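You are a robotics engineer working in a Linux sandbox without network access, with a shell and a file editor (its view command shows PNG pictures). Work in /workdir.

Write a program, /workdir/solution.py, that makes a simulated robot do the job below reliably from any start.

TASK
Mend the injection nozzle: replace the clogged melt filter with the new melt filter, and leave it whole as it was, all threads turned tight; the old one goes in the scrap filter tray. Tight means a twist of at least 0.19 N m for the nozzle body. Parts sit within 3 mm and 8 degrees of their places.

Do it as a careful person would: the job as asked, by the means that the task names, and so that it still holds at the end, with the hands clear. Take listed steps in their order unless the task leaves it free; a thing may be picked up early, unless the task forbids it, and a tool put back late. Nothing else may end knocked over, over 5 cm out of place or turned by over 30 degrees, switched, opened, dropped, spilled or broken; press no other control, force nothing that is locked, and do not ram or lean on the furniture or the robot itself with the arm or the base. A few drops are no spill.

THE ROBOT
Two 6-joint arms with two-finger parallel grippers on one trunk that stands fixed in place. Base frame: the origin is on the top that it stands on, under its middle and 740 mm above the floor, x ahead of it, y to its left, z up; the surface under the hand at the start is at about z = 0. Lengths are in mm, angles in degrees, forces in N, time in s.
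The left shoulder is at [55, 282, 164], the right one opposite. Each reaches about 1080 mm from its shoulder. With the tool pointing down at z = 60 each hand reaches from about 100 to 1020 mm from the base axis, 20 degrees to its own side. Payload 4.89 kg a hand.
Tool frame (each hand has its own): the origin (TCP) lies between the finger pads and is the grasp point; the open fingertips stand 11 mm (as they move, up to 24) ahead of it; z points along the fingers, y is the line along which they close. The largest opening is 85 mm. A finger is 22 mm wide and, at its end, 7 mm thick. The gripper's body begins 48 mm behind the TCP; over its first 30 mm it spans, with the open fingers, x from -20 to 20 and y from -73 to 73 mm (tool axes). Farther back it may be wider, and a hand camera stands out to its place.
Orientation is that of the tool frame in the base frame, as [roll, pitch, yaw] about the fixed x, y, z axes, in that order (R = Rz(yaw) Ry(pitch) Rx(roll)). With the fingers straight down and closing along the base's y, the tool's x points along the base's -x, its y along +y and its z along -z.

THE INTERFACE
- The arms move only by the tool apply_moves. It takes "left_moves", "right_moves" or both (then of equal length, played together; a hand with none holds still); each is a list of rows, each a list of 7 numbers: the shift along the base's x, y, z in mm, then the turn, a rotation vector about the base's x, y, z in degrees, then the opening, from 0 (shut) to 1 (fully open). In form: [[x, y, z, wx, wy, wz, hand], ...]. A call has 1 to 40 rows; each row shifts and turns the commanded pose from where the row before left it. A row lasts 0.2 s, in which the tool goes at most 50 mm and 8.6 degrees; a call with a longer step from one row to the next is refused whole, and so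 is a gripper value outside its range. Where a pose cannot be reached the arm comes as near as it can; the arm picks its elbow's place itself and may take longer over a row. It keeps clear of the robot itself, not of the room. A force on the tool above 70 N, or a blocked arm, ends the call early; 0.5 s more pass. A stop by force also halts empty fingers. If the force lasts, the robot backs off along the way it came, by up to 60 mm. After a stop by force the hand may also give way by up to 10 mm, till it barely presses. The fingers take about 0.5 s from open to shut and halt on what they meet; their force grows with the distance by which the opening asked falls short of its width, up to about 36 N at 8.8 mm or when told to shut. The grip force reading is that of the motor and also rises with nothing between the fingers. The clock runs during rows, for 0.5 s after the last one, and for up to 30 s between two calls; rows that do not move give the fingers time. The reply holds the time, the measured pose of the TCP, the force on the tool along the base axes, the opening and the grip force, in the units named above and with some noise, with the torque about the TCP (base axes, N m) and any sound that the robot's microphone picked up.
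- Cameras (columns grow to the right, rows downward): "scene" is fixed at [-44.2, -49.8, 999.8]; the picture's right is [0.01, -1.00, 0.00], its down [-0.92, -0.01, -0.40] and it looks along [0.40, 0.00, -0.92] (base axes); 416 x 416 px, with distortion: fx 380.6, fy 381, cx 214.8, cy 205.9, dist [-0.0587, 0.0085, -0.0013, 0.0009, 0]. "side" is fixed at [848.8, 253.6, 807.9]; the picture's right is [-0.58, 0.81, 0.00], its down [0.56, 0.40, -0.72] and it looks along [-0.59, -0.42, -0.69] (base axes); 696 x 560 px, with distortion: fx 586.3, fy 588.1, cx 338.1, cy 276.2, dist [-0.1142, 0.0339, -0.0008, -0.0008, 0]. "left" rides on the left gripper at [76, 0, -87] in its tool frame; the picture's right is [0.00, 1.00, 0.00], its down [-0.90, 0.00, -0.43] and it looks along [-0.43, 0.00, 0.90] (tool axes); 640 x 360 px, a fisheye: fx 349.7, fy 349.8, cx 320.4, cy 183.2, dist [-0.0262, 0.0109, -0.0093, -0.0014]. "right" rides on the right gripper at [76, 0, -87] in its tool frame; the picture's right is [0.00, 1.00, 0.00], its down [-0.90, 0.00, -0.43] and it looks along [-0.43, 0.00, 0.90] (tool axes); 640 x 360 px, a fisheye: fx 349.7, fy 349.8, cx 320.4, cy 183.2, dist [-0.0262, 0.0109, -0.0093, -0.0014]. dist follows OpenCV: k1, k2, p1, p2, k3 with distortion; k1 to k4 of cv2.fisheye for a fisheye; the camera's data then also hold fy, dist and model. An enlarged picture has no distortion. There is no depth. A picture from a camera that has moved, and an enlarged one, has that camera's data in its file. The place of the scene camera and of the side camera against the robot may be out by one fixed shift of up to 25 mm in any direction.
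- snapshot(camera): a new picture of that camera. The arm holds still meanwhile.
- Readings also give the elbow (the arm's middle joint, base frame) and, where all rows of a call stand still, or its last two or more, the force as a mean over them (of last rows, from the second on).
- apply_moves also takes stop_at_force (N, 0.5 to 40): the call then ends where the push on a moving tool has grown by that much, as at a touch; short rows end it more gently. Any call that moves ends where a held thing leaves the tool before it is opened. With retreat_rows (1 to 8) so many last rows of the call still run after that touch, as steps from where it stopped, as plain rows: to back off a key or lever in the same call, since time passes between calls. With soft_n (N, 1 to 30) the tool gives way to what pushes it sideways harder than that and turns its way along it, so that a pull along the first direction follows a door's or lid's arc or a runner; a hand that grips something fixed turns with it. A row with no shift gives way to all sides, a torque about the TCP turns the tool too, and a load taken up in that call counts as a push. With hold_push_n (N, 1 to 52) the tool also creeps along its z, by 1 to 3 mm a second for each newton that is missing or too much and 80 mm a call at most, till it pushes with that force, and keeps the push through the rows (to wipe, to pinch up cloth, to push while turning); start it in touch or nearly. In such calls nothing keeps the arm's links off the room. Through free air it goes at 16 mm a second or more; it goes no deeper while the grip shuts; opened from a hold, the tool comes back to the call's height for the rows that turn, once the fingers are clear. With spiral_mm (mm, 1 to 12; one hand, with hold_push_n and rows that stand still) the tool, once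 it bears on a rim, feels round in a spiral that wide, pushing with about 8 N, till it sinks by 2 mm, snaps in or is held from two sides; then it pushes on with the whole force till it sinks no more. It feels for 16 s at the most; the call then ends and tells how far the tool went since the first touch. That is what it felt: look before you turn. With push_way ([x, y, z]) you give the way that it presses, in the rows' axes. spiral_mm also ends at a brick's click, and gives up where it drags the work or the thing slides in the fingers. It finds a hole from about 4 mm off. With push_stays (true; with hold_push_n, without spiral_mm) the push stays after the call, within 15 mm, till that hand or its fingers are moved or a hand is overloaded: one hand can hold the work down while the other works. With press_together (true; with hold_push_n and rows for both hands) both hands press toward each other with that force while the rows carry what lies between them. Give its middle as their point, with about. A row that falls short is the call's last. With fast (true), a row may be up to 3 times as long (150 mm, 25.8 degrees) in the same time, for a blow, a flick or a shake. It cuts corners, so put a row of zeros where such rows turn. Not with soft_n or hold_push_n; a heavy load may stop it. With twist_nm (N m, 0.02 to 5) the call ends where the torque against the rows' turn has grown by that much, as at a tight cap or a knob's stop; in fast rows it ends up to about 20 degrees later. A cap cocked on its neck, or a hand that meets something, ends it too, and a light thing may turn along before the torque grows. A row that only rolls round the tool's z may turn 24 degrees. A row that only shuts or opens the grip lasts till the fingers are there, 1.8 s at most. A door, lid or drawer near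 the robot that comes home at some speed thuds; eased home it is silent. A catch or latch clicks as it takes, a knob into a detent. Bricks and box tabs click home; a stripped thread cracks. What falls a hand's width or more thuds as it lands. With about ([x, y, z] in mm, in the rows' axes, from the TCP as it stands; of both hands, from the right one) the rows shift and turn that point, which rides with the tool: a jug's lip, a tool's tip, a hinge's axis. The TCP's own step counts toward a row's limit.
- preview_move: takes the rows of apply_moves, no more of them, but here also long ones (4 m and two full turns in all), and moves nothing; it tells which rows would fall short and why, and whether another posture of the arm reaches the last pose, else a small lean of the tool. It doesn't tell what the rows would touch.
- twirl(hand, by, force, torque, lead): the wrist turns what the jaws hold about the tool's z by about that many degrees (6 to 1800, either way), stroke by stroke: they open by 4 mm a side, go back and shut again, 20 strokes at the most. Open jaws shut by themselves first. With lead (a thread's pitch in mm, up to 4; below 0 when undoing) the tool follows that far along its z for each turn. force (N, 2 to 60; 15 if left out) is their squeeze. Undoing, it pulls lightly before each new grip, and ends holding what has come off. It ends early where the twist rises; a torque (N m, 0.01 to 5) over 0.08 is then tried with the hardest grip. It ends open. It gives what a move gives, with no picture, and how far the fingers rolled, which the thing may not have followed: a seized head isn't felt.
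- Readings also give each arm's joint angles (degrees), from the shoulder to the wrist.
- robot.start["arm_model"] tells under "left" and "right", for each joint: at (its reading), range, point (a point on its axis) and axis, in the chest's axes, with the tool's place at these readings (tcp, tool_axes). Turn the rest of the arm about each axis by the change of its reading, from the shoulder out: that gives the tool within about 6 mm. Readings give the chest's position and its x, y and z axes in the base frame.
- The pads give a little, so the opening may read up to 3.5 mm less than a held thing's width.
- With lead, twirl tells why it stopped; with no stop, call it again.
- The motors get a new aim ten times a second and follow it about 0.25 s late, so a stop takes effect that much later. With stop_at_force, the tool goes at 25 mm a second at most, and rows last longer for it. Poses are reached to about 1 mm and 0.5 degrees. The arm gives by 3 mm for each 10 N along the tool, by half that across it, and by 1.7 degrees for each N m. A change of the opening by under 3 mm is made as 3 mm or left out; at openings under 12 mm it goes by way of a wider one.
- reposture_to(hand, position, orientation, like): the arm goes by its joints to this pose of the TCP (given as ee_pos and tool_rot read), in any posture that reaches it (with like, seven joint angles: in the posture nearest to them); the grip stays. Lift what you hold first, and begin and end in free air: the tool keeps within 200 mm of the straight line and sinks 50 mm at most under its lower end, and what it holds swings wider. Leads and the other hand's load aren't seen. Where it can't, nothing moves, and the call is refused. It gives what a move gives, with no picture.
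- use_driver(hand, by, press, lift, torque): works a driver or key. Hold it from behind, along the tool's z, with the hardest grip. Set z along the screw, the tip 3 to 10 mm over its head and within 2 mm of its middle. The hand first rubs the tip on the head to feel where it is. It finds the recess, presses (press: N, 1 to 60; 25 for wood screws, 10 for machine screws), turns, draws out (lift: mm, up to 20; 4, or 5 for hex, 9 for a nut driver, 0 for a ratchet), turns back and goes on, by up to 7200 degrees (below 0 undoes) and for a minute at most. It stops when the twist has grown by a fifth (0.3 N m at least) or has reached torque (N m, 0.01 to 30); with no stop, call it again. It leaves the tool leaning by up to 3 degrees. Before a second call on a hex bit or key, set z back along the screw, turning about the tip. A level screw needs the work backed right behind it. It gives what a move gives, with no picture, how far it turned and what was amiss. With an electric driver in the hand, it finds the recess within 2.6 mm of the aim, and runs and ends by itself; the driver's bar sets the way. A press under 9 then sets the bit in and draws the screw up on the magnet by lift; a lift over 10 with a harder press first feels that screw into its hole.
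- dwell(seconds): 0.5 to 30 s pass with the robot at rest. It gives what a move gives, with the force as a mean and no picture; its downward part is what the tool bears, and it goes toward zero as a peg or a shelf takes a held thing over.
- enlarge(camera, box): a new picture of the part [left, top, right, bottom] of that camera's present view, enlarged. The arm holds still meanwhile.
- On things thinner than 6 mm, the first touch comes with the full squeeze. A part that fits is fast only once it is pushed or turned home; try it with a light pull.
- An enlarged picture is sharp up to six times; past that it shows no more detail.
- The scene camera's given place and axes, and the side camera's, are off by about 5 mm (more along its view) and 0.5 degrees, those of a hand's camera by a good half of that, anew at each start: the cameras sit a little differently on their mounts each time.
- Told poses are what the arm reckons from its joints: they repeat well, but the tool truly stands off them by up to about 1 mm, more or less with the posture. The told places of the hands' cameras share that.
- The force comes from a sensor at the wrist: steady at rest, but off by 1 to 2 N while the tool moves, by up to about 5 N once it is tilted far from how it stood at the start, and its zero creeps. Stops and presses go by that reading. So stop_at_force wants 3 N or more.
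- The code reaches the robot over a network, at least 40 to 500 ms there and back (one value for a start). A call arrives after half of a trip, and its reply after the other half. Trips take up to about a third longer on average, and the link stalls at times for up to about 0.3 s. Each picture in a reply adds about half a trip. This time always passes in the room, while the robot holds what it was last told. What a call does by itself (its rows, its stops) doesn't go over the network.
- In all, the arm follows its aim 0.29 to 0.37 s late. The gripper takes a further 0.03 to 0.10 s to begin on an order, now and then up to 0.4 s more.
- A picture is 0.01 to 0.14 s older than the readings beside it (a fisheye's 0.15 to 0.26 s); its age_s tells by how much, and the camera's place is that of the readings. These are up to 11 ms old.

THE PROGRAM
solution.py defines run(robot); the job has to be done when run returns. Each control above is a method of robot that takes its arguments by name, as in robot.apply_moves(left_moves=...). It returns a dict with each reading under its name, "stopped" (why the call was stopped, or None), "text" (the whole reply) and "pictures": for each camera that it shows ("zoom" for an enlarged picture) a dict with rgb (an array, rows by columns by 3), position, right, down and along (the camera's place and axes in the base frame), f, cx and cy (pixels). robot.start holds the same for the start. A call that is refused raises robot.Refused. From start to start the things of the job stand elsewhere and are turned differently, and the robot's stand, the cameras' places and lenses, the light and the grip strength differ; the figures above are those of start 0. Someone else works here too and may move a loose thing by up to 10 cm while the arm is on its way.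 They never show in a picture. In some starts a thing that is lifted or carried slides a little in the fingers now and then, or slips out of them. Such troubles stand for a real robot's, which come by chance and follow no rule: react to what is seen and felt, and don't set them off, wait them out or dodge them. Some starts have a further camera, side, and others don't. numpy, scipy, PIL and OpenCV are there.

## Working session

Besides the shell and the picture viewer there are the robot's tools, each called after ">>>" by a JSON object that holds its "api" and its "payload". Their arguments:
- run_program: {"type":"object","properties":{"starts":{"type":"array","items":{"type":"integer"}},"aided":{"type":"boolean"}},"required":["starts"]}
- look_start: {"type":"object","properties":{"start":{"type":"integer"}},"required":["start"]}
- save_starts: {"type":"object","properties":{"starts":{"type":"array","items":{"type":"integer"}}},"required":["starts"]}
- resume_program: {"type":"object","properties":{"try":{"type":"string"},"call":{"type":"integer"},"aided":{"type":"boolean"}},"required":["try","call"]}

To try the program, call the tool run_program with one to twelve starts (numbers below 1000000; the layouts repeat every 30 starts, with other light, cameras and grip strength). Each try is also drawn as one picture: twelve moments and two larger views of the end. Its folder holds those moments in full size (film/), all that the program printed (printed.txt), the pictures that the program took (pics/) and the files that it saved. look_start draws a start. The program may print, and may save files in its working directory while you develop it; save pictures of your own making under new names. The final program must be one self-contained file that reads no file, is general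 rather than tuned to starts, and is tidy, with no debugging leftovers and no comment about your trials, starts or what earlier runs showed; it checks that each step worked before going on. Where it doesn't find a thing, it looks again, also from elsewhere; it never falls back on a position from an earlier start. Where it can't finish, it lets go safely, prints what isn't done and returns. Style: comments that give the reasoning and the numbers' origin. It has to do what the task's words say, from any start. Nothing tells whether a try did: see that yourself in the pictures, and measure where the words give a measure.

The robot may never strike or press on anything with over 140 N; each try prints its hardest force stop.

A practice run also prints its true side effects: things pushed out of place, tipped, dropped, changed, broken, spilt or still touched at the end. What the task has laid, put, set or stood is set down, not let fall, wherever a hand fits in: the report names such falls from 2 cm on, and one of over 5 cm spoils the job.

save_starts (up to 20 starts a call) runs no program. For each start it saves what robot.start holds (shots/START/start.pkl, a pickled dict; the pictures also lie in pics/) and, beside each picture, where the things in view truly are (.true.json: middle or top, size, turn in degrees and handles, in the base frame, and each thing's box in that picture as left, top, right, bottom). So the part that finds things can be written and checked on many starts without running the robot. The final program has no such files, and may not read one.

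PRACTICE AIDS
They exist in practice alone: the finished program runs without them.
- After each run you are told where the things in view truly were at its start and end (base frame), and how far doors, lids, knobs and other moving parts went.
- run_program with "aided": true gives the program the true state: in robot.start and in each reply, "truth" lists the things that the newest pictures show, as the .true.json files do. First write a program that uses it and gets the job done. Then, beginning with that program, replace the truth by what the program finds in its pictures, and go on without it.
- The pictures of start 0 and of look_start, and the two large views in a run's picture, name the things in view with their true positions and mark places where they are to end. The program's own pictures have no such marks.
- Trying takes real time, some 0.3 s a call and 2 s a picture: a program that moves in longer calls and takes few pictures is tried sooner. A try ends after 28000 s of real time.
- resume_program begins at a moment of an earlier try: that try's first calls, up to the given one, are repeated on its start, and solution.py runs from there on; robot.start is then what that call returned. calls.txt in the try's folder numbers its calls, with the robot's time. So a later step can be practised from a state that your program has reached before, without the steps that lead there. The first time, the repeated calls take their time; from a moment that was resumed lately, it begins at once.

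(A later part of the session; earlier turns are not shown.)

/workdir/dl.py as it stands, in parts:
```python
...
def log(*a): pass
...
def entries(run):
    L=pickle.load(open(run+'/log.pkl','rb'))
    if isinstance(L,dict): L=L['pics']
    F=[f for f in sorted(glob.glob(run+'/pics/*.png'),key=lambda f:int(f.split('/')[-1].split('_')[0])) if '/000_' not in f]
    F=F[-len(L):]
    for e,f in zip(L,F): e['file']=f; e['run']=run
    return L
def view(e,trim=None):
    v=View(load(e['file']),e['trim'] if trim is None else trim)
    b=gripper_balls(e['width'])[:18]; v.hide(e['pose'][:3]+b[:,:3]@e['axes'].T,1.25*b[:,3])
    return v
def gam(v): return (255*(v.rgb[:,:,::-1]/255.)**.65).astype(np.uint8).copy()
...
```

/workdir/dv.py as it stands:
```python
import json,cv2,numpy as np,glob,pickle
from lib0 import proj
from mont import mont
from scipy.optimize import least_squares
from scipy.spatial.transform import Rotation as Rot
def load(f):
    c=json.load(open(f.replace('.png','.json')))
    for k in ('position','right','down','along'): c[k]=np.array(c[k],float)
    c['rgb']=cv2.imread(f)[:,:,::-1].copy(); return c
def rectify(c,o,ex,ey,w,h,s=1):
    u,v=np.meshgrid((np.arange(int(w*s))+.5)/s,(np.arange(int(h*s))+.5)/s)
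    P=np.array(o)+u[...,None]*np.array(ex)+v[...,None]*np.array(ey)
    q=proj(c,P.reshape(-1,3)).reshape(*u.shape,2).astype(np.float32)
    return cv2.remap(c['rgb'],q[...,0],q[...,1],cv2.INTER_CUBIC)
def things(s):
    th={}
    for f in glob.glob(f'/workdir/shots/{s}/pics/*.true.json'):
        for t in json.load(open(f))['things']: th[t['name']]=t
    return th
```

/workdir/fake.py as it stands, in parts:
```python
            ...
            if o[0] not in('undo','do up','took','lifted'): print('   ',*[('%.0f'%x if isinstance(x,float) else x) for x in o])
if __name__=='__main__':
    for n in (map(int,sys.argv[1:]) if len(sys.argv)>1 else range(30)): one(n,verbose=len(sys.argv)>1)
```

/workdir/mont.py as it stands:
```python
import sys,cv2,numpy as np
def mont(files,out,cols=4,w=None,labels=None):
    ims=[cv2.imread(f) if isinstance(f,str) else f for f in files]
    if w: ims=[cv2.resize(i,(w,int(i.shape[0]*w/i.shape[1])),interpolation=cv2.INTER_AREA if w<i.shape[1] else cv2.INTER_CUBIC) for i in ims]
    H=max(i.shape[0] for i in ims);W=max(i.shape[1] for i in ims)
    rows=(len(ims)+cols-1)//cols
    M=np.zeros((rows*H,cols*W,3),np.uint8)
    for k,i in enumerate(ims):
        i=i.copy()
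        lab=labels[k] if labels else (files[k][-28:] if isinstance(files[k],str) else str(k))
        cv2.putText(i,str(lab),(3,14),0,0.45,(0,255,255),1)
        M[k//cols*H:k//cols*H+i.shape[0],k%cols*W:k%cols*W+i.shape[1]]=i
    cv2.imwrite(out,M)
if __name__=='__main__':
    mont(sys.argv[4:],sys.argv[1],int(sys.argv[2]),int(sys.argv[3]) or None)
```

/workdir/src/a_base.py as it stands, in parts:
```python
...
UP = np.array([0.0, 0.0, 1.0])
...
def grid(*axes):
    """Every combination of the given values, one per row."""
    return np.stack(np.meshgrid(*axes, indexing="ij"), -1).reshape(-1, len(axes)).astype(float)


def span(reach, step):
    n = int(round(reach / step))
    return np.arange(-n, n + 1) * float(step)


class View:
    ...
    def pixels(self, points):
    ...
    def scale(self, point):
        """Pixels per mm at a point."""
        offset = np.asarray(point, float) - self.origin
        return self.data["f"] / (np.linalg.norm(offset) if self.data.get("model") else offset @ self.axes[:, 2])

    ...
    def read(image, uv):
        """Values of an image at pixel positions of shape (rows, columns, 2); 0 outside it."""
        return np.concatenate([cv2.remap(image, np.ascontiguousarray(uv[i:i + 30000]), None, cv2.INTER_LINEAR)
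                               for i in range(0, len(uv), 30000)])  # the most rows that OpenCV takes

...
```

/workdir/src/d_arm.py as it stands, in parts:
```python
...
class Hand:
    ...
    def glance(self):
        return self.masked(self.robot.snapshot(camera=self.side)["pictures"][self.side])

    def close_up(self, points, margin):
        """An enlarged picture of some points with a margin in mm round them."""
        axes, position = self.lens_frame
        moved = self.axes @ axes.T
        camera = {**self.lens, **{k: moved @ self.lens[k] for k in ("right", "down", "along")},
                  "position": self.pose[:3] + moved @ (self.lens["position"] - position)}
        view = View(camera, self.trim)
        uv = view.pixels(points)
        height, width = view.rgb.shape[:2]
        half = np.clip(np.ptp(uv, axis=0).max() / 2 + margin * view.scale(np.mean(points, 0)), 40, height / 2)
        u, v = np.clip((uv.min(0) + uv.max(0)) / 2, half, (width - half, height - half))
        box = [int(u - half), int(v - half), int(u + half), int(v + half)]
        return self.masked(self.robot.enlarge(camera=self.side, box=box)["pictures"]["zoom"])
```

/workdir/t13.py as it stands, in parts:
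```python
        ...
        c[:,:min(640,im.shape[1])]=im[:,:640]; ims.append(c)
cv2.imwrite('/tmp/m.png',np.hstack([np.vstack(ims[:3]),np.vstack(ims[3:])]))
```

View /workdir/runs/029_start125/film.png

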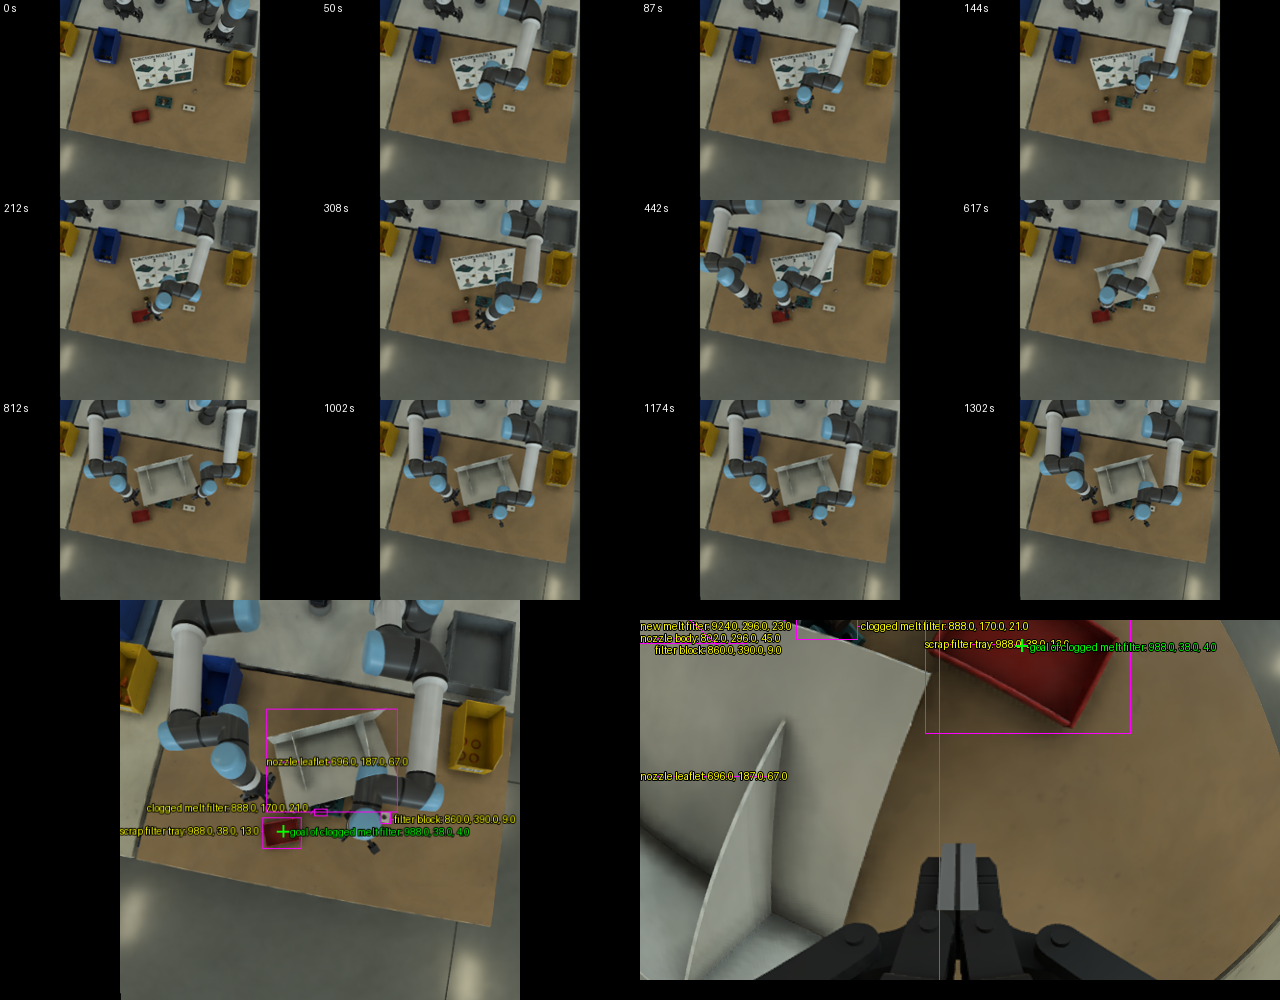

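```bash
cd /workdir && awk '/^#323 /{f=1} f' runs/029_start125/log.txt | grep -v "stops so far" | cut -c1-170 | head -70; cat dl.py; ls runs/029_start125 runs/029_start125/film; ls runs/029_start125/pics | grep png | tr '\n' ' ' | cut -c1-1500
```

```text
#323 t=774 travel left [ 848.   248.5  175.  -152.7    0. ] room 12.00 need 11.00 tries 0 wait 0 start 12.00
#326 t=780 found clogged filter [832.8 238.9  40.3 295.9  -3.7] 0.08
#326 t=780 travel left [817.  280.7 220.   -0.4   0. ] room 12.00 need 11.00 tries 0 wait 0 start 12.00
#329 t=793 candidate [764.  425.5  23.    0.   90.    0.2]
#329 t=793 travel left [764.  425.5 163.   11.4   0. ] room 12.00 need 11.00 tries 0 wait 0 start 12.00
#332 t=796 travel left [ 764.   425.5  163.  -138.6    0. ] room 12.00 need 11.00 tries 0 wait 0 start 12.00
#335 t=802 found clogged filter [764.4 427.5  22.1   0.   90. ] 0.34
#336 t=809 travel left [ 764.4  427.5  116.  -138.4    0. ] room 12.00 need 11.00 tries 0 wait 0 start 12.00
#339 t=810 measured clogged filter [764.7 427.4   0. ] 0.55 off [ 0.2 -0.1  0. ] sight [-0.3 -0.3]
#343 t=817 took clogged filter 17.90 [-0.1  0.3 -0.1 -0.3  0.2] [ 0.6 -0.8  0.5]
#344 t=819 lifted clogged filter [ 0.4 -0.6 -0.9] 17.90 None
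#344 t=819 parking clogged filter [ 925.1  296.6   43.9 -149.3    0.2]
#344 t=819 travel left [ 925.1  296.6   57.9 -149.3    0.2] room 12.00 need 11.00 tries 15 wait 0 start 12.00
#348 t=829 lowered clogged filter 0.00 [ 925.6  297.    42.9 -148.9    0.2] [ 0.5 -0.7  1.6] 17.90 True
#351 t=833 measured clogged filter [925.  297.4   0. ] 0.57 off [-0.5  0.5  0. ] sight [-0.4 -0.2]
#352 t=837 travel left [ 925.   297.4  116.  -149.2    0. ] room 12.00 need 11.00 tries 0 wait 0 start 12.00
#355 t=839 measured clogged filter [924.6 297.4   0. ] 0.57 off [-0.4  0.   0. ] sight [-0.4 -0.2]
#358 t=845 took clogged filter 17.90 [-0.3  0.2 -0.6 -0.3  0.3] [ 0.2 -0.9  1.1]
#359 t=846 lifted clogged filter [ 0.1 -0.6 -1. ] 17.90 None
#359 t=846 parking clogged filter [ 924.8  296.5   43.4 -149.3    0.3]
#359 t=846 travel left [ 924.8  296.5   57.4 -149.3    0.3] room 12.00 need 11.00 tries 0 wait 0 start 12.00
#363 t=854 lowered clogged filter -0.10 [ 925.4  296.9   42.3 -149.2    0.2] [ 0.3 -1.1  1.4] 17.90 True
#366 t=858 measured clogged filter [925.5 297.7   0. ] 0.57 off [0.  0.8 0. ] sight [-0.4 -0.2]
#367 t=862 travel left [ 925.5  297.7  116.  -149.2    0. ] room 12.00 need 11.00 tries 0 wait 0 start 12.00
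#370 t=864 measured clogged filter [925.5 297.7   0. ] 0.57 off [0. 0. 0.] sight [-0.4 -0.2]
#373 t=869 took clogged filter 17.90 [-0.3  0.1  0.4  0.   0.2] [ 0.  -0.9  1.3]
#374 t=871 lifted clogged filter [ 0.3 -0.8 -1.1] 17.90 None
#374 t=871 parking clogged filter [ 924.8  296.4   44.4 -149.3    0.2]
#374 t=871 travel left [ 924.8  296.4   58.4 -149.3    0.2] room 12.00 need 11.00 tries 0 wait 0 start 12.00
#378 t=879 lowered clogged filter 0.10 [ 924.6  296.6   43.5 -149.2   -0.2] [ 0.1 -1.2  0.9] 17.90 True
#381 t=882 measured clogged filter [923.9 297.3   0. ] 0.56 off [-0.6  0.8  0. ] sight [-0.4 -0.2]
#382 t=886 travel left [ 923.9  297.3  116.  -149.2    0. ] room 12.00 need 11.00 tries 0 wait 0 start 12.00
#385 t=888 measured clogged filter [923.9 297.3   0. ] 0.57 off [0. 0. 0.] sight [-0.4 -0.2]
#390 t=896 took clogged filter 17.90 [-0.2  0.1 -0.1  0.3  0.2] [ 0.5 -0.6  1. ]
#391 t=898 lifted clogged filter [-0.4 -0.6 -1.1] 17.90 None
#391 t=898 parking clogged filter [ 924.9  296.5   43.9 -149.3    0.2]
#391 t=898 travel left [ 924.9  296.5   57.9 -149.3    0.2] room 12.00 need 11.00 tries 0 wait 0 start 12.00
#395 t=906 lowered clogged filter 0.40 [ 924.8  296.2   43.3 -149.4    0.2] [ 0.5 -0.7  1.3] 17.90 True
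#398 t=909 measured clogged filter [924.4 297.1   0. ] 0.57 off [-0.5  0.9  0. ] sight [-0.4 -0.2]
#398 t=909 FAILED scrap_old_filter the clogged filter cannot be taken as it has to be
#399 t=913 travel left [ 924.4  297.1  116.  -149.3    0. ] room 12.00 need 11.00 tries 0 wait 0 start 12.00
#402 t=915 measured clogged filter [924.5 297.    0. ] 0.57 off [ 0.1 -0.1  0. ] sight [-0.4 -0.2]
#405 t=920 took clogged filter 17.90 [-0.2  0.4 -0.1  0.2  0.1] [ 0.  -0.8  0.6]
#406 t=922 lifted clogged filter [ 0.  -0.2 -1.1] 17.90 None
#406 t=922 parking clogged filter [ 925.   296.6   43.9 -149.3    0.1]
#406 t=922 travel left [ 925.   296.6   57.9 -149.3    0.1] room 12.00 need 11.00 tries 0 wait 0 start 12.00
#410 t=929 lowered clogged filter 0.00 [ 925.5  296.5   42.9 -149.1    0.1] [ 0.  -0.8  0.9] 17.90 True
#413 t=933 measured clogged filter [925.1 297.2   0. ] 0.57 off [-0.4  0.8  0. ] sight [-0.4 -0.2]
#414 t=937 travel left [ 925.1  297.2  116.  -149.2    0. ] room 12.00 need 11.00 tries 0 wait 0 start 12.00
#417 t=938 measured clogged filter [925.1 297.2   0. ] 0.57 off [0. 0. 0.] sight [-0.4 -0.2]
#420 t=945 took clogged filter 17.90 [-0.2  0.1  0.5  0.1  0. ] [-0.2 -0.2  2.6]
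#421 t=946 lifted clogged filter [ 0.3 -0.7 -0.8] 17.90 None
#421 t=946 parking clogged filter [ 924.9  296.5   44.5 -149.3    0. ]
#421 t=946 travel left [ 924.9  296.5   58.5 -149.3    0. ] room 12.00 need 11.00 tries 0 wait 0 start 12.00
#425 t=954 lowered clogged filter 0.00 [ 925.4  296.6   43.5 -149.6   -0. ] [ 0.2 -0.7  1.5] 17.90 True
#428 t=958 measured clogged filter [925.  297.4   0. ] 0.56 off [-0.5  0.8  0. ] sight [-0.4 -0.2]
#429 t=962 travel left [ 925.   297.4  116.  -149.2    0. ] room 12.00 need 11.00 tries 0 wait 0 start 12.00
#432 t=963 measured clogged filter [925.  297.4   0. ] 0.57 off [0. 0. 0.] sight [-0.4 -0.2]
#435 t=969 took clogged filter 17.90 [-0.1  0.5 -0.8 -0.3  0. ] [ 0.  -0.8  1.2]
#436 t=970 lifted clogged filter [-0.3 -0.9 -1. ] 17.90 None
#436 t=970 parking clogged filter [ 925.1  296.6   43.2 -149.3    0. ]
#436 t=970 travel left [ 925.1  296.6   57.2 -149.3    0. ] room 12.00 need 11.00 tries 0 wait 0 start 12.00
#440 t=978 lowered clogged filter 0.00 [ 925.2  297.1   42.2 -149.5    0. ] [ 0.3 -0.6  1.2] 17.90 True
#443 t=982 measured clogged filter [924.3 297.4   0. ] 0.57 off [-0.8  0.4  0. ] sight [-0.4 -0.2]
#444 t=986 travel left [ 924.3  297.4  116.  -149.2    0. ] room 12.00 need 11.00 tries 0 wait 0 start 12.00
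#447 t=987 measured clogged filter [924.1 297.4   0. ] 0.57 off [-0.2  0.   0. ] sight [-0.4 -0.2]
#450 t=993 took clogged filter 17.90 [ 0.1  0.1 -0.2  0.  -0. ] [ 0.3 -0.5  0.6]
#451 t=994 lifted clogged filter [ 0.4 -0.9 -0.6] 17.90 None
#451 t=994 parking clogged filter [ 925.1  296.6   43.8 -149.3   -0. ]
#451 t=994 travel left [ 925.1  296.6   57.8 -149.3   -0. ] room 12.00 need 11.00 tries 0 wait 0 start 12.00
import pickle,glob,json,cv2,numpy as np
exec(''.join(open(f'/workdir/src/{f}.py').read() for f in ('a_base','b_flat','c_round','d_arm','e_cell','f_look','g_job')))
from dv import load,mont
np.set_printoptions(precision=2,suppress=True,linewidth=200)
def log(*a): pass
NAMES = {'heater band': 'heater band', 'nozzle body': 'nozzle body', 'new filter': 'new melt filter', 'clogged filter': 'clogged melt filter'}
def entries(run):
    L=pickle.load(open(run+'/log.pkl','rb'))
    if isinstance(L,dict): L=L['pics']
    F=[f for f in sorted(glob.glob(run+'/pics/*.png'),key=lambda f:int(f.split('/')[-1].split('_')[0])) if '/000_' not in f]
    F=F[-len(L):]
    for e,f in zip(L,F): e['file']=f; e['run']=run
    return L
def view(e,trim=None):
    v=View(load(e['file']),e['trim'] if trim is None else trim)
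    b=gripper_balls(e['width'])[:18]; v.hide(e['pose'][:3]+b[:,:3]@e['axes'].T,1.25*b[:,3])
    return v
def gam(v): return (255*(v.rgb[:,:,::-1]/255.)**.65).astype(np.uint8).copy()
class R0:
    start=pickle.load(open('/workdir/shots/0/start.pkl','rb'))
def cell(e):
    j=Job(R0); j.plate,j.tray,j.leaflet,j.block=e['plate'],e['tray'],e['leaflet'],e.get('block')
    for p in j.parts: p.foot,p.axis,p.yaw=e['parts'][p.name]
    return j
def overlay(v,part,pose,im=None,col=(0,255,0)):
    im=gam(v) if im is None else im
    got={}
    orig=v.along_edges
    def spy(points,tangents,blur):
        a,c=orig(points,tangents,blur); got['p'],got['a']=points[0],a[0]; return a,c
    v.along_edges=spy; s=part.scores([v],np.array(pose,float)[None],0.3); del v.along_edges
    for (x,y),a in zip(v.pixels(got['p']),got['a']): cv2.circle(im,(int(x),int(y)),2,(0,255,0) if a>0.3 else (0,0,255) if a<0 else (0,255,255),-1)
    cv2.putText(im,'%.2f'%s[0,0],(5,40),0,0.7,(0,255,255),2)
    return im
runs/029_start125:
calls.txt
film
film.png
log.pkl
log.txt
overview.pkl
pics
printed.txt
solution.py
states.pkl

runs/029_start125/film:
00_0s.png
01_50s.png
02_87s.png
03_144s.png
04_212s.png
05_308s.png
06_442s.png
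07_617s.png
08_812s.png
09_1002s.png
10_1174s.png
11_1302s.png
000_left.png 000_right.png 000_scene.png 000_side.png 004_left.png 005_zoom.png 008_left.png 009_zoom.png 013_left.png 014_zoom.png 017_zoom.png 021_zoom.png 024_zoom.png 028_zoom.png 032_zoom.png 037_zoom.png 053_zoom.png 058_zoom.png 096_zoom.png 103_zoom.png 118_left.png 124_zoom.png 130_zoom.png 133_zoom.png 137_zoom.png 141_zoom.png 144_zoom.png 148_left.png 151_zoom.png 154_zoom.png 158_zoom.png 161_zoom.png 165_zoom.png 168_zoom.png 172_left.png 175_zoom.png 178_zoom.png 182_zoom.png 185_zoom.png 191_zoom.png 194_zoom.png 197_left.png 200_zoom.png 204_zoom.png 207_zoom.png 210_zoom.png 214_zoom.png 217_zoom.png 221_left.png 224_zoom.png 227_zoom.png 230_zoom.png 236_zoom.png 239_zoom.png 243_zoom.png 246_left.png 249_zoom.png 252_zoom.png 258_zoom.png 261_zoom.png 264_zoom.png 268_zoom.png 271_left.png 274_zoom.png 277_zoom.png 281_zoom.png 284_zoom.png 292_left.png 295_zoom.png 298_zoom.png 301_zoom.png 305_zoom.png 308_zoom.png 311_zoom.png 314_left.png 318_zoom.png 321_zoom.png 324_zoom.png 327_zoom.png 330_zoom.png 333_zoom.png 337_left.png 340_zoom.png 343_zoom.png 346_zoom.png 349_zoom.png 352_left.png 356_zoom.png 359_zoom.png 362_zoom.png 367_zoom.png 371_zoom.png 374_zoom.png 377_left.png 380_zoom.png 383_zoom.png 387_zoom.png 400_zoom.png 404_zoom.png 416_zoom.png 420_zoom.png 431_zoom.png 435_zoom.png 449_zoom.png 453_zoom.png 464_zoom.png 468_zoom.png 480_zoom.png 484_zoom.png 495_zoom.png 499_zoom.png 511_zoom.png 515_zoom.png 526_zoom.png 530_zoom.png 541
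```

```bash
cd /workdir && grep -n "^ *24[0-8]\b" runs/029_start125/calls.txt | cut -c1-400; grep -n "leaflet\|calibrated" runs/029_start125/log.txt | head; ls *.py
```

```text
240:240 564.3 s preview_move
241:241 567.5 s apply_moves
242:242 567.5 s enlarge
243:243 574.4 s preview_move
244:244 581.0 s apply_moves
245:245 581.1 s preview_move
246:246 585.1 s apply_moves
247:247 585.8 s preview_move
248:248 593.7 s apply_moves
5:#12 t=15 leaflet [628.5 148.  108.8] 0.93
9:#21 t=28 calibrated left [ 1.   1.9  3.2  0.   0.1 -0.4] [850.  191.6  90.4] 0.15
dl.py
dv.py
e1.py
e2.py
e3.py
e4.py
e5.py
e6.py
e7.py
edit.py
fake.py
fakeall.py
g1.py
g2.py
lib0.py
mont.py
patch.py
solution.py
summ.py
summ2.py
t1.py
t10.py
t11.py
t12.py
t13.py
t14.py
t15.py
t2.py
t3.py
t4.py
t5.py
t6.py
t7.py
t8.py
t9.py
```

```bash
cd /workdir && cat dv.py | head -40; cat > v1.py <<'EOF'
from dl import *
L=entries('runs/029_start125')
P=np.array([888,170,21.])
ims=[]
for e in L:
    if 87<e['n']<235:
        v=view(e); uv=v.pixels(P); h,w=v.rgb.shape[:2]
        if 20<uv[0]<w-20 and 20<uv[1]<h-20 and (e['name']=='snapshot' or e['n'] in(107,110,178,181,113,116,177,180)):
            r=int(60*v.scale(P)); im=gam(v)
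            im=cv2.copyMakeBorder(im,r,r,r,r,cv2.BORDER_CONSTANT); x,y=int(uv[0])+r,int(uv[1])+r
            c=cv2.resize(im[y-r:y+r,x-r:x+r],(330,330),interpolation=cv2.INTER_CUBIC); cv2.putText(c,'%d %s'%(e['n'],e['name']),(5,20),0,0.6,(0,255,255),2); ims.append(c)
while len(ims)%4: ims.append(np.zeros_like(ims[0]))
cv2.imwrite('/tmp/m.png',np.vstack([np.hstack(ims[i:i+4]) for i in range(0,len(ims),4)]))
print(len(ims))
EOF
python3 v1.py
```

```text
import json,cv2,numpy as np,glob,pickle
from lib0 import proj
from mont import mont
from scipy.optimize import least_squares
from scipy.spatial.transform import Rotation as Rot
def load(f):
    c=json.load(open(f.replace('.png','.json')))
    for k in ('position','right','down','along'): c[k]=np.array(c[k],float)
    c['rgb']=cv2.imread(f)[:,:,::-1].copy(); return c
def rectify(c,o,ex,ey,w,h,s=1):
    u,v=np.meshgrid((np.arange(int(w*s))+.5)/s,(np.arange(int(h*s))+.5)/s)
    P=np.array(o)+u[...,None]*np.array(ex)+v[...,None]*np.array(ey)
    q=proj(c,P.reshape(-1,3)).reshape(*u.shape,2).astype(np.float32)
    return cv2.remap(c['rgb'],q[...,0],q[...,1],cv2.INTER_CUBIC)
def things(s):
    th={}
    for f in glob.glob(f'/workdir/shots/{s}/pics/*.true.json'):
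        for t in json.load(open(f))['things']: th[t['name']]=t
    return th
16
```

View /tmp/m.png

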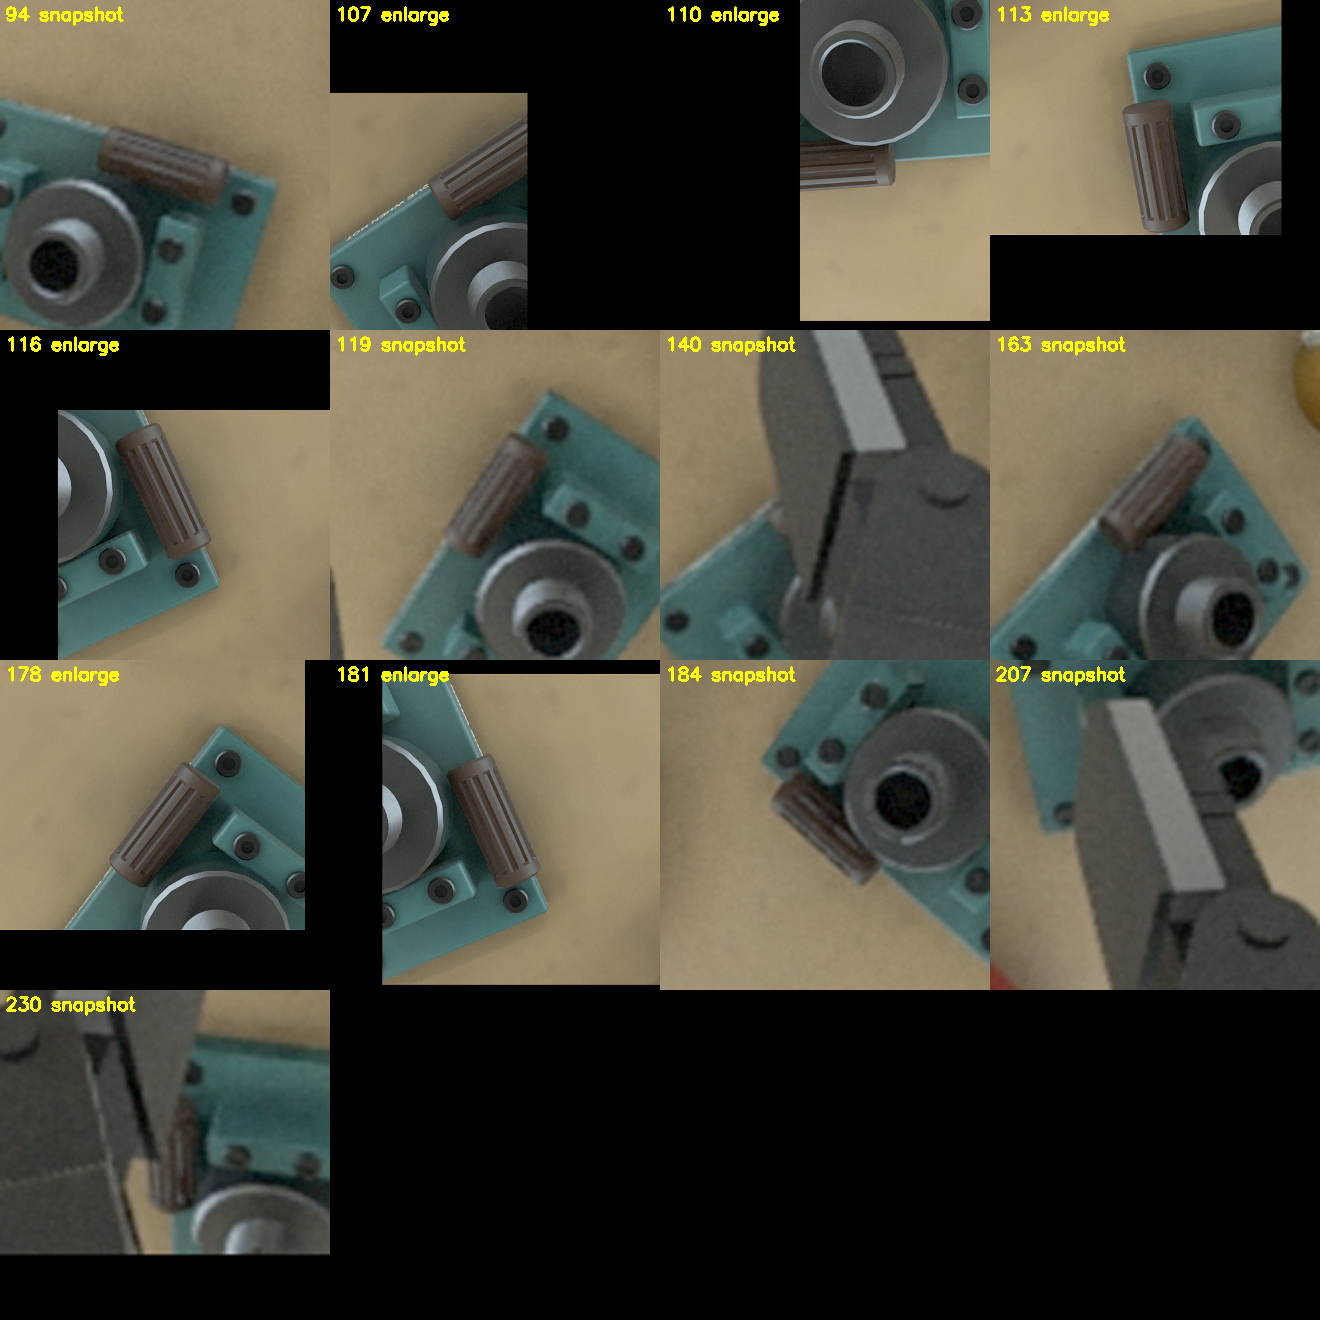

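```bash
cd /workdir && cat > v2.py <<'EOF'
from dl import *
import sys
def chans(v):
    r, g, b = np.log(cv2.GaussianBlur(v.rgb.astype(np.float32), (0, 0), 0.8) + 6).transpose(2, 0, 1)
    rg, gb = r - g, g - b
    brown = (rg > 0.12) & (rg < 0.55) & (gb > 0.22) & (gb < 0.8)
    rg0, gb0, g0 = (np.median(c[brown]) if brown.mean() > 0.02 else c0 for c, c0 in ((rg, 0.28), (gb, 0.45), (g, 4.6)))
    return np.dstack([rg-rg0+.28,gb-gb0+.45,g-g0]),(rg0,gb0,g0,brown.mean())
def sample(v,pts):
    c,ref=chans(v); uv=v.pixels(pts)[None]; x=v.read(c,uv)[0]; ok=v.read(v.clear,uv)[0]>0.9
    return (np.percentile(x[ok],[15,50,85],axis=0).T.ravel() if ok.sum()>5 else None),ref
if __name__=='__main__':
    L=entries('runs/029_start125')
    pts=grid([888+d for d in(-4,-2,0,2,4)],170+span(18,2),[21])
    for e in L:
        if e['n'] in (94,113,116,119,163,178,181,184): print(e['n'],*map(np.array,sample(view(e),pts)))
    ims=[]
    for run in sorted(glob.glob('runs/029_*')+glob.glob('runs/027_*')):
        for e in entries(run):
            if e['by'][-3:-1]==['measure','close_up'] or 'measure' in e['by']:
                for name in('clogged filter','new filter'):
                    f,ax,_=e['parts'][name]
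                    if f is not None and np.linalg.norm(f[:2]-e['pose'][:2])<60 and e['n']<200 and (name[0]=='n' and e['parts']['nozzle body'][0] is not None and e['parts']['nozzle body'][0][2]<30 or name[0]=='c' and e['parts']['nozzle body'][0] is not None and e['parts']['nozzle body'][0][2]<30):
                        v=view(e); uv=v.pixels(f+36*UP)
                        if not (0<uv[0]<v.rgb.shape[1] and 0<uv[1]<v.rgb.shape[0]): continue
                        pts=f+grid(span(3,1.5),span(3,1.5),np.arange(30,46,3.))
                        s,ref=sample(v,pts); print(run[-8:],e['n'],name[:3],'z%2.0f'%f[2],s,np.array(ref))
                        r=int(32*v.scale(f+36*UP)); im=cv2.copyMakeBorder(gam(v),r,r,r,r,cv2.BORDER_CONSTANT); x,y=int(uv[0])+r,int(uv[1])+r
                        ims.append(cv2.resize(im[y-r:y+r,x-r:x+r],(130,130),interpolation=cv2.INTER_AREA))
    ims=ims[:80]
    while len(ims)%10: ims.append(np.zeros_like(ims[0]))
    cv2.imwrite('/tmp/m.png',np.vstack([np.hstack(ims[i:i+10]) for i in range(0,len(ims),10)]))
EOF
python3 v2.py > /tmp/v2.txt; head -8 /tmp/v2.txt; grep clo /tmp/v2.txt | head -30;  grep new /tmp/v2.txt | head -24
```

```text
94 [ 0.18  0.22  0.3   0.15  0.18  0.28 -1.4  -0.9  -0.74] [0.16 0.36 4.7  0.63]
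113 [ 0.12  0.27  0.32  0.1   0.23  0.29 -1.22 -0.95 -0.3 ] [0.17 0.38 4.7  0.69]
116 [ 0.12  0.28  0.32  0.1   0.25  0.3  -1.19 -0.97 -0.33] [0.17 0.38 4.62 0.68]
119 [ 0.18  0.24  0.29  0.16  0.2   0.26 -1.28 -0.97 -0.66] [0.16 0.36 4.71 0.55]
163 [ 0.24  0.27  0.31  0.2   0.23  0.28 -1.41 -1.07 -0.91] [0.16 0.36 4.68 0.63]
178 [ 0.13  0.27  0.32  0.11  0.23  0.28 -1.33 -1.04 -0.43] [0.16 0.37 4.69 0.68]
181 [ 0.13  0.28  0.32  0.11  0.25  0.29 -1.28 -1.03 -0.37] [0.16 0.37 4.69 0.63]
184 [ 0.2   0.25  0.31  0.18  0.22  0.28 -1.63 -1.36 -1.1 ] [0.16 0.36 4.7  0.63]
_start22 83 clo z42 [ 0.26  0.28  0.3   0.23  0.26  0.28 -0.82 -0.78 -0.74] [0.2  0.43 4.86 0.37]
_start22 95 clo z 4 [ 0.25  0.27  0.28  0.41  0.44  0.46 -0.03  0.01  0.05] [0.21 0.24 4.23 0.06]
_start23 81 clo z42 [ 0.21  0.22  0.23  0.23  0.24  0.25 -0.66 -0.63 -0.61] [0.19 0.37 5.15 0.24]
_start23 93 clo z 4 [ 0.21  0.22  0.23  0.25  0.27  0.27 -0.55 -0.52 -0.51] [0.19 0.35 5.16 0.02]
_start24 80 clo z42 [ 0.23  0.24  0.27  0.22  0.25  0.26 -0.73 -0.7  -0.65] [0.19 0.37 4.65 0.24]
_start24 93 clo z 4 [ 0.15  0.16  0.18  0.14  0.17  0.19 -0.42 -0.39 -0.36] [0.28 0.45 4.6  0.  ]
_start25 84 clo z42 [ 0.26  0.27  0.29  0.25  0.26  0.27 -0.71 -0.68 -0.66] [0.16 0.4  4.95 0.25]
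_start25 96 clo z 4 [ 0.26  0.27  0.28  0.26  0.27  0.28 -0.68 -0.66 -0.64] [0.17 0.39 4.95 0.06]
_start26 82 clo z42 [ 0.23  0.26  0.27  0.23  0.25  0.27 -0.71 -0.68 -0.64] [0.18 0.33 4.78 0.2 ]
_start26 94 clo z 4 [ 0.23  0.25  0.27  0.25  0.28  0.29 -0.64 -0.6  -0.57] [0.19 0.31 4.68 0.02]
_start27 84 clo z42 [ 0.23  0.25  0.27  0.24  0.27  0.28 -0.8  -0.77 -0.74] [0.24 0.39 4.66 0.26]
_start27 96 clo z 4 [ 0.19  0.21  0.22  0.18  0.2   0.22 -0.65 -0.62 -0.6 ] [0.28 0.45 4.6  0.01]
_start28 81 clo z42 [ 0.24  0.26  0.28  0.25  0.27  0.29 -0.65 -0.61 -0.58] [0.22 0.43 4.54 0.36]
_start28 95 clo z 4 [ 0.23  0.25  0.27  0.41  0.43  0.45 -0.02  0.01  0.04] [0.23 0.26 3.99 0.12]
_start29 82 clo z42 [ 0.23  0.25  0.27  0.22  0.25  0.27 -0.61 -0.58 -0.55] [0.17 0.39 4.71 0.24]
_start29 95 clo z 4 [ 0.22  0.25  0.27  0.23  0.29  0.31 -0.63 -0.58 -0.54] [0.18 0.36 4.69 0.03]
_start32 81 clo z42 [ 0.24  0.25  0.26  0.25  0.26  0.28 -0.72 -0.7  -0.67] [0.22 0.45 4.61 0.37]
_start32 94 clo z 4 [ 0.23  0.24  0.26  0.42  0.44  0.45 -0.02  0.01  0.04] [0.24 0.27 3.97 0.11]
_start38 84 clo z42 [ 0.23  0.24  0.26  0.23  0.24  0.25 -0.74 -0.72 -0.7 ] [0.2  0.42 4.94 0.3 ]
_start38 97 clo z 4 [ 0.25  0.26  0.27  0.42  0.43  0.44 -0.01  0.01  0.03] [0.2  0.24 4.35 0.06]
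_start43 81 clo z42 [ 0.26  0.27  0.29  0.39  0.41  0.44 -0.21  0.    0.02] [0.22 0.27 4.19 0.21]
_start43 100 clo z 4 [ 0.2   0.21  0.32  0.42  0.44  0.5  -0.22  0.13  0.16] [0.29 0.25 4.01 0.11]
_start44 87 clo z42 [ 0.24  0.26  0.27  0.24  0.27  0.29 -0.64 -0.59 -0.56] [0.2  0.44 4.59 0.37]
_start44 99 clo z 4 [ 0.24  0.26  0.28  0.42  0.44  0.46 -0.01  0.02  0.06] [0.2  0.26 4.06 0.09]
start120 78 clo z42 [ 0.21  0.22  0.24  0.22  0.24  0.26 -0.54 -0.51 -0.49] [0.2  0.42 4.69 0.27]
start120 90 clo z 4 [0.24 0.26 0.28 0.41 0.43 0.45 0.01 0.04 0.06] [0.15 0.23 4.15 0.04]
start121 80 clo z42 [ 0.22  0.24  0.26  0.25  0.26  0.28 -0.68 -0.66 -0.62] [0.24 0.44 4.49 0.39]
start121 93 clo z 4 [0.25 0.26 0.28 0.42 0.44 0.45 0.   0.02 0.05] [0.28 0.32 4.07 0.14]
start122 80 clo z42 [ 0.23  0.24  0.25  0.24  0.25  0.26 -0.63 -0.61 -0.59] [0.2  0.42 4.77 0.31]
start122 92 clo z 4 [0.23 0.24 0.25 0.42 0.43 0.44 0.02 0.04 0.06] [0.2  0.23 4.16 0.05]
_start22 99 new z 0 [ 0.04  0.06  0.07  0.17  0.19  0.2  -0.49 -0.44 -0.4 ] [0.21 0.44 4.94 0.93]
_start22 111 new z42 [ 0.05  0.06  0.07  0.16  0.18  0.2  -0.49 -0.46 -0.42] [0.2  0.44 4.88 0.28]
_start23 97 new z 0 [ 0.03  0.04  0.05  0.14  0.15  0.16 -0.26 -0.23 -0.21] [0.19 0.38 5.19 0.76]
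_start23 111 new z42 [ 0.04  0.04  0.05  0.15  0.16  0.16 -0.31 -0.28 -0.25] [0.18 0.38 5.35 0.28]
_start24 97 new z 0 [ 0.06  0.07  0.08  0.15  0.16  0.17 -0.33 -0.31 -0.25] [0.19 0.37 4.77 0.92]
_start24 109 new z42 [ 0.05  0.06  0.08  0.15  0.17  0.19 -0.41 -0.38 -0.3 ] [0.19 0.37 4.64 0.24]
_start25 102 new z 0 [ 0.06  0.07  0.08  0.13  0.14  0.15 -0.68 -0.65 -0.61] [0.17 0.42 4.86 0.89]
_start25 114 new z42 [-0.05 -0.04 -0.03  0.1   0.11  0.12 -0.45 -0.42 -0.39] [0.28 0.45 4.6  0.  ]
_start26 98 new z 0 [ 0.11  0.12  0.13  0.18  0.2   0.21 -0.31 -0.25 -0.19] [0.17 0.33 4.83 0.64]
_start26 111 new z42 [ 0.12  0.13  0.14  0.18  0.2   0.22 -0.29 -0.24 -0.2 ] [0.17 0.33 4.87 0.03]
_start27 100 new z 0 [ 0.03  0.04  0.05  0.17  0.18  0.19 -0.48 -0.44 -0.39] [0.23 0.4  4.65 0.92]
_start27 113 new z42 [ 0.03  0.04  0.04  0.17  0.18  0.19 -0.35 -0.33 -0.27] [0.24 0.4  4.68 0.24]
_start28 99 new z 0 [ 0.04  0.06  0.07  0.15  0.17  0.18 -0.55 -0.51 -0.44] [0.22 0.45 4.71 0.87]
_start28 111 new z42 [ 0.06  0.07  0.08  0.17  0.18  0.19 -0.35 -0.32 -0.27] [0.22 0.44 4.66 0.23]
_start29 99 new z 0 [ 0.05  0.07  0.08  0.15  0.16  0.18 -0.31 -0.28 -0.2 ] [0.16 0.38 4.69 0.71]
_start29 113 new z42 [ 0.04  0.06  0.07  0.15  0.18  0.19 -0.27 -0.24 -0.16] [0.17 0.39 4.57 0.23]
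_start32 98 new z 0 [ 0.04  0.04  0.05  0.16  0.17  0.18 -0.5  -0.48 -0.43] [0.23 0.47 4.75 0.93]
_start32 110 new z42 [ 0.04  0.05  0.06  0.18  0.19  0.19 -0.39 -0.37 -0.35] [0.23 0.45 4.75 0.24]
_start38 101 new z 0 [ 0.04  0.05  0.05  0.18  0.19  0.19 -0.41 -0.37 -0.32] [0.21 0.43 4.93 0.9 ]
_start38 113 new z42 [ 0.05  0.05  0.06  0.18  0.18  0.19 -0.32 -0.3  -0.27] [0.21 0.43 4.9  0.26]
_start43 104 new z 0 [ 0.07  0.09  0.09  0.14  0.16  0.17 -0.77 -0.62 -0.56] [0.24 0.44 4.9  0.91]
_start43 116 new z42 [ 0.07  0.08  0.09  0.16  0.16  0.17 -0.21 -0.17 -0.12] [0.23 0.41 4.69 0.04]
_start44 103 new z 0 [ 0.05  0.07  0.08  0.18  0.2   0.22 -0.53 -0.49 -0.46] [0.2  0.44 4.73 0.92]
_start44 117 new z42 [ 0.04  0.05  0.06  0.17  0.19  0.2  -0.38 -0.35 -0.31] [0.21 0.45 4.67 0.25]
```

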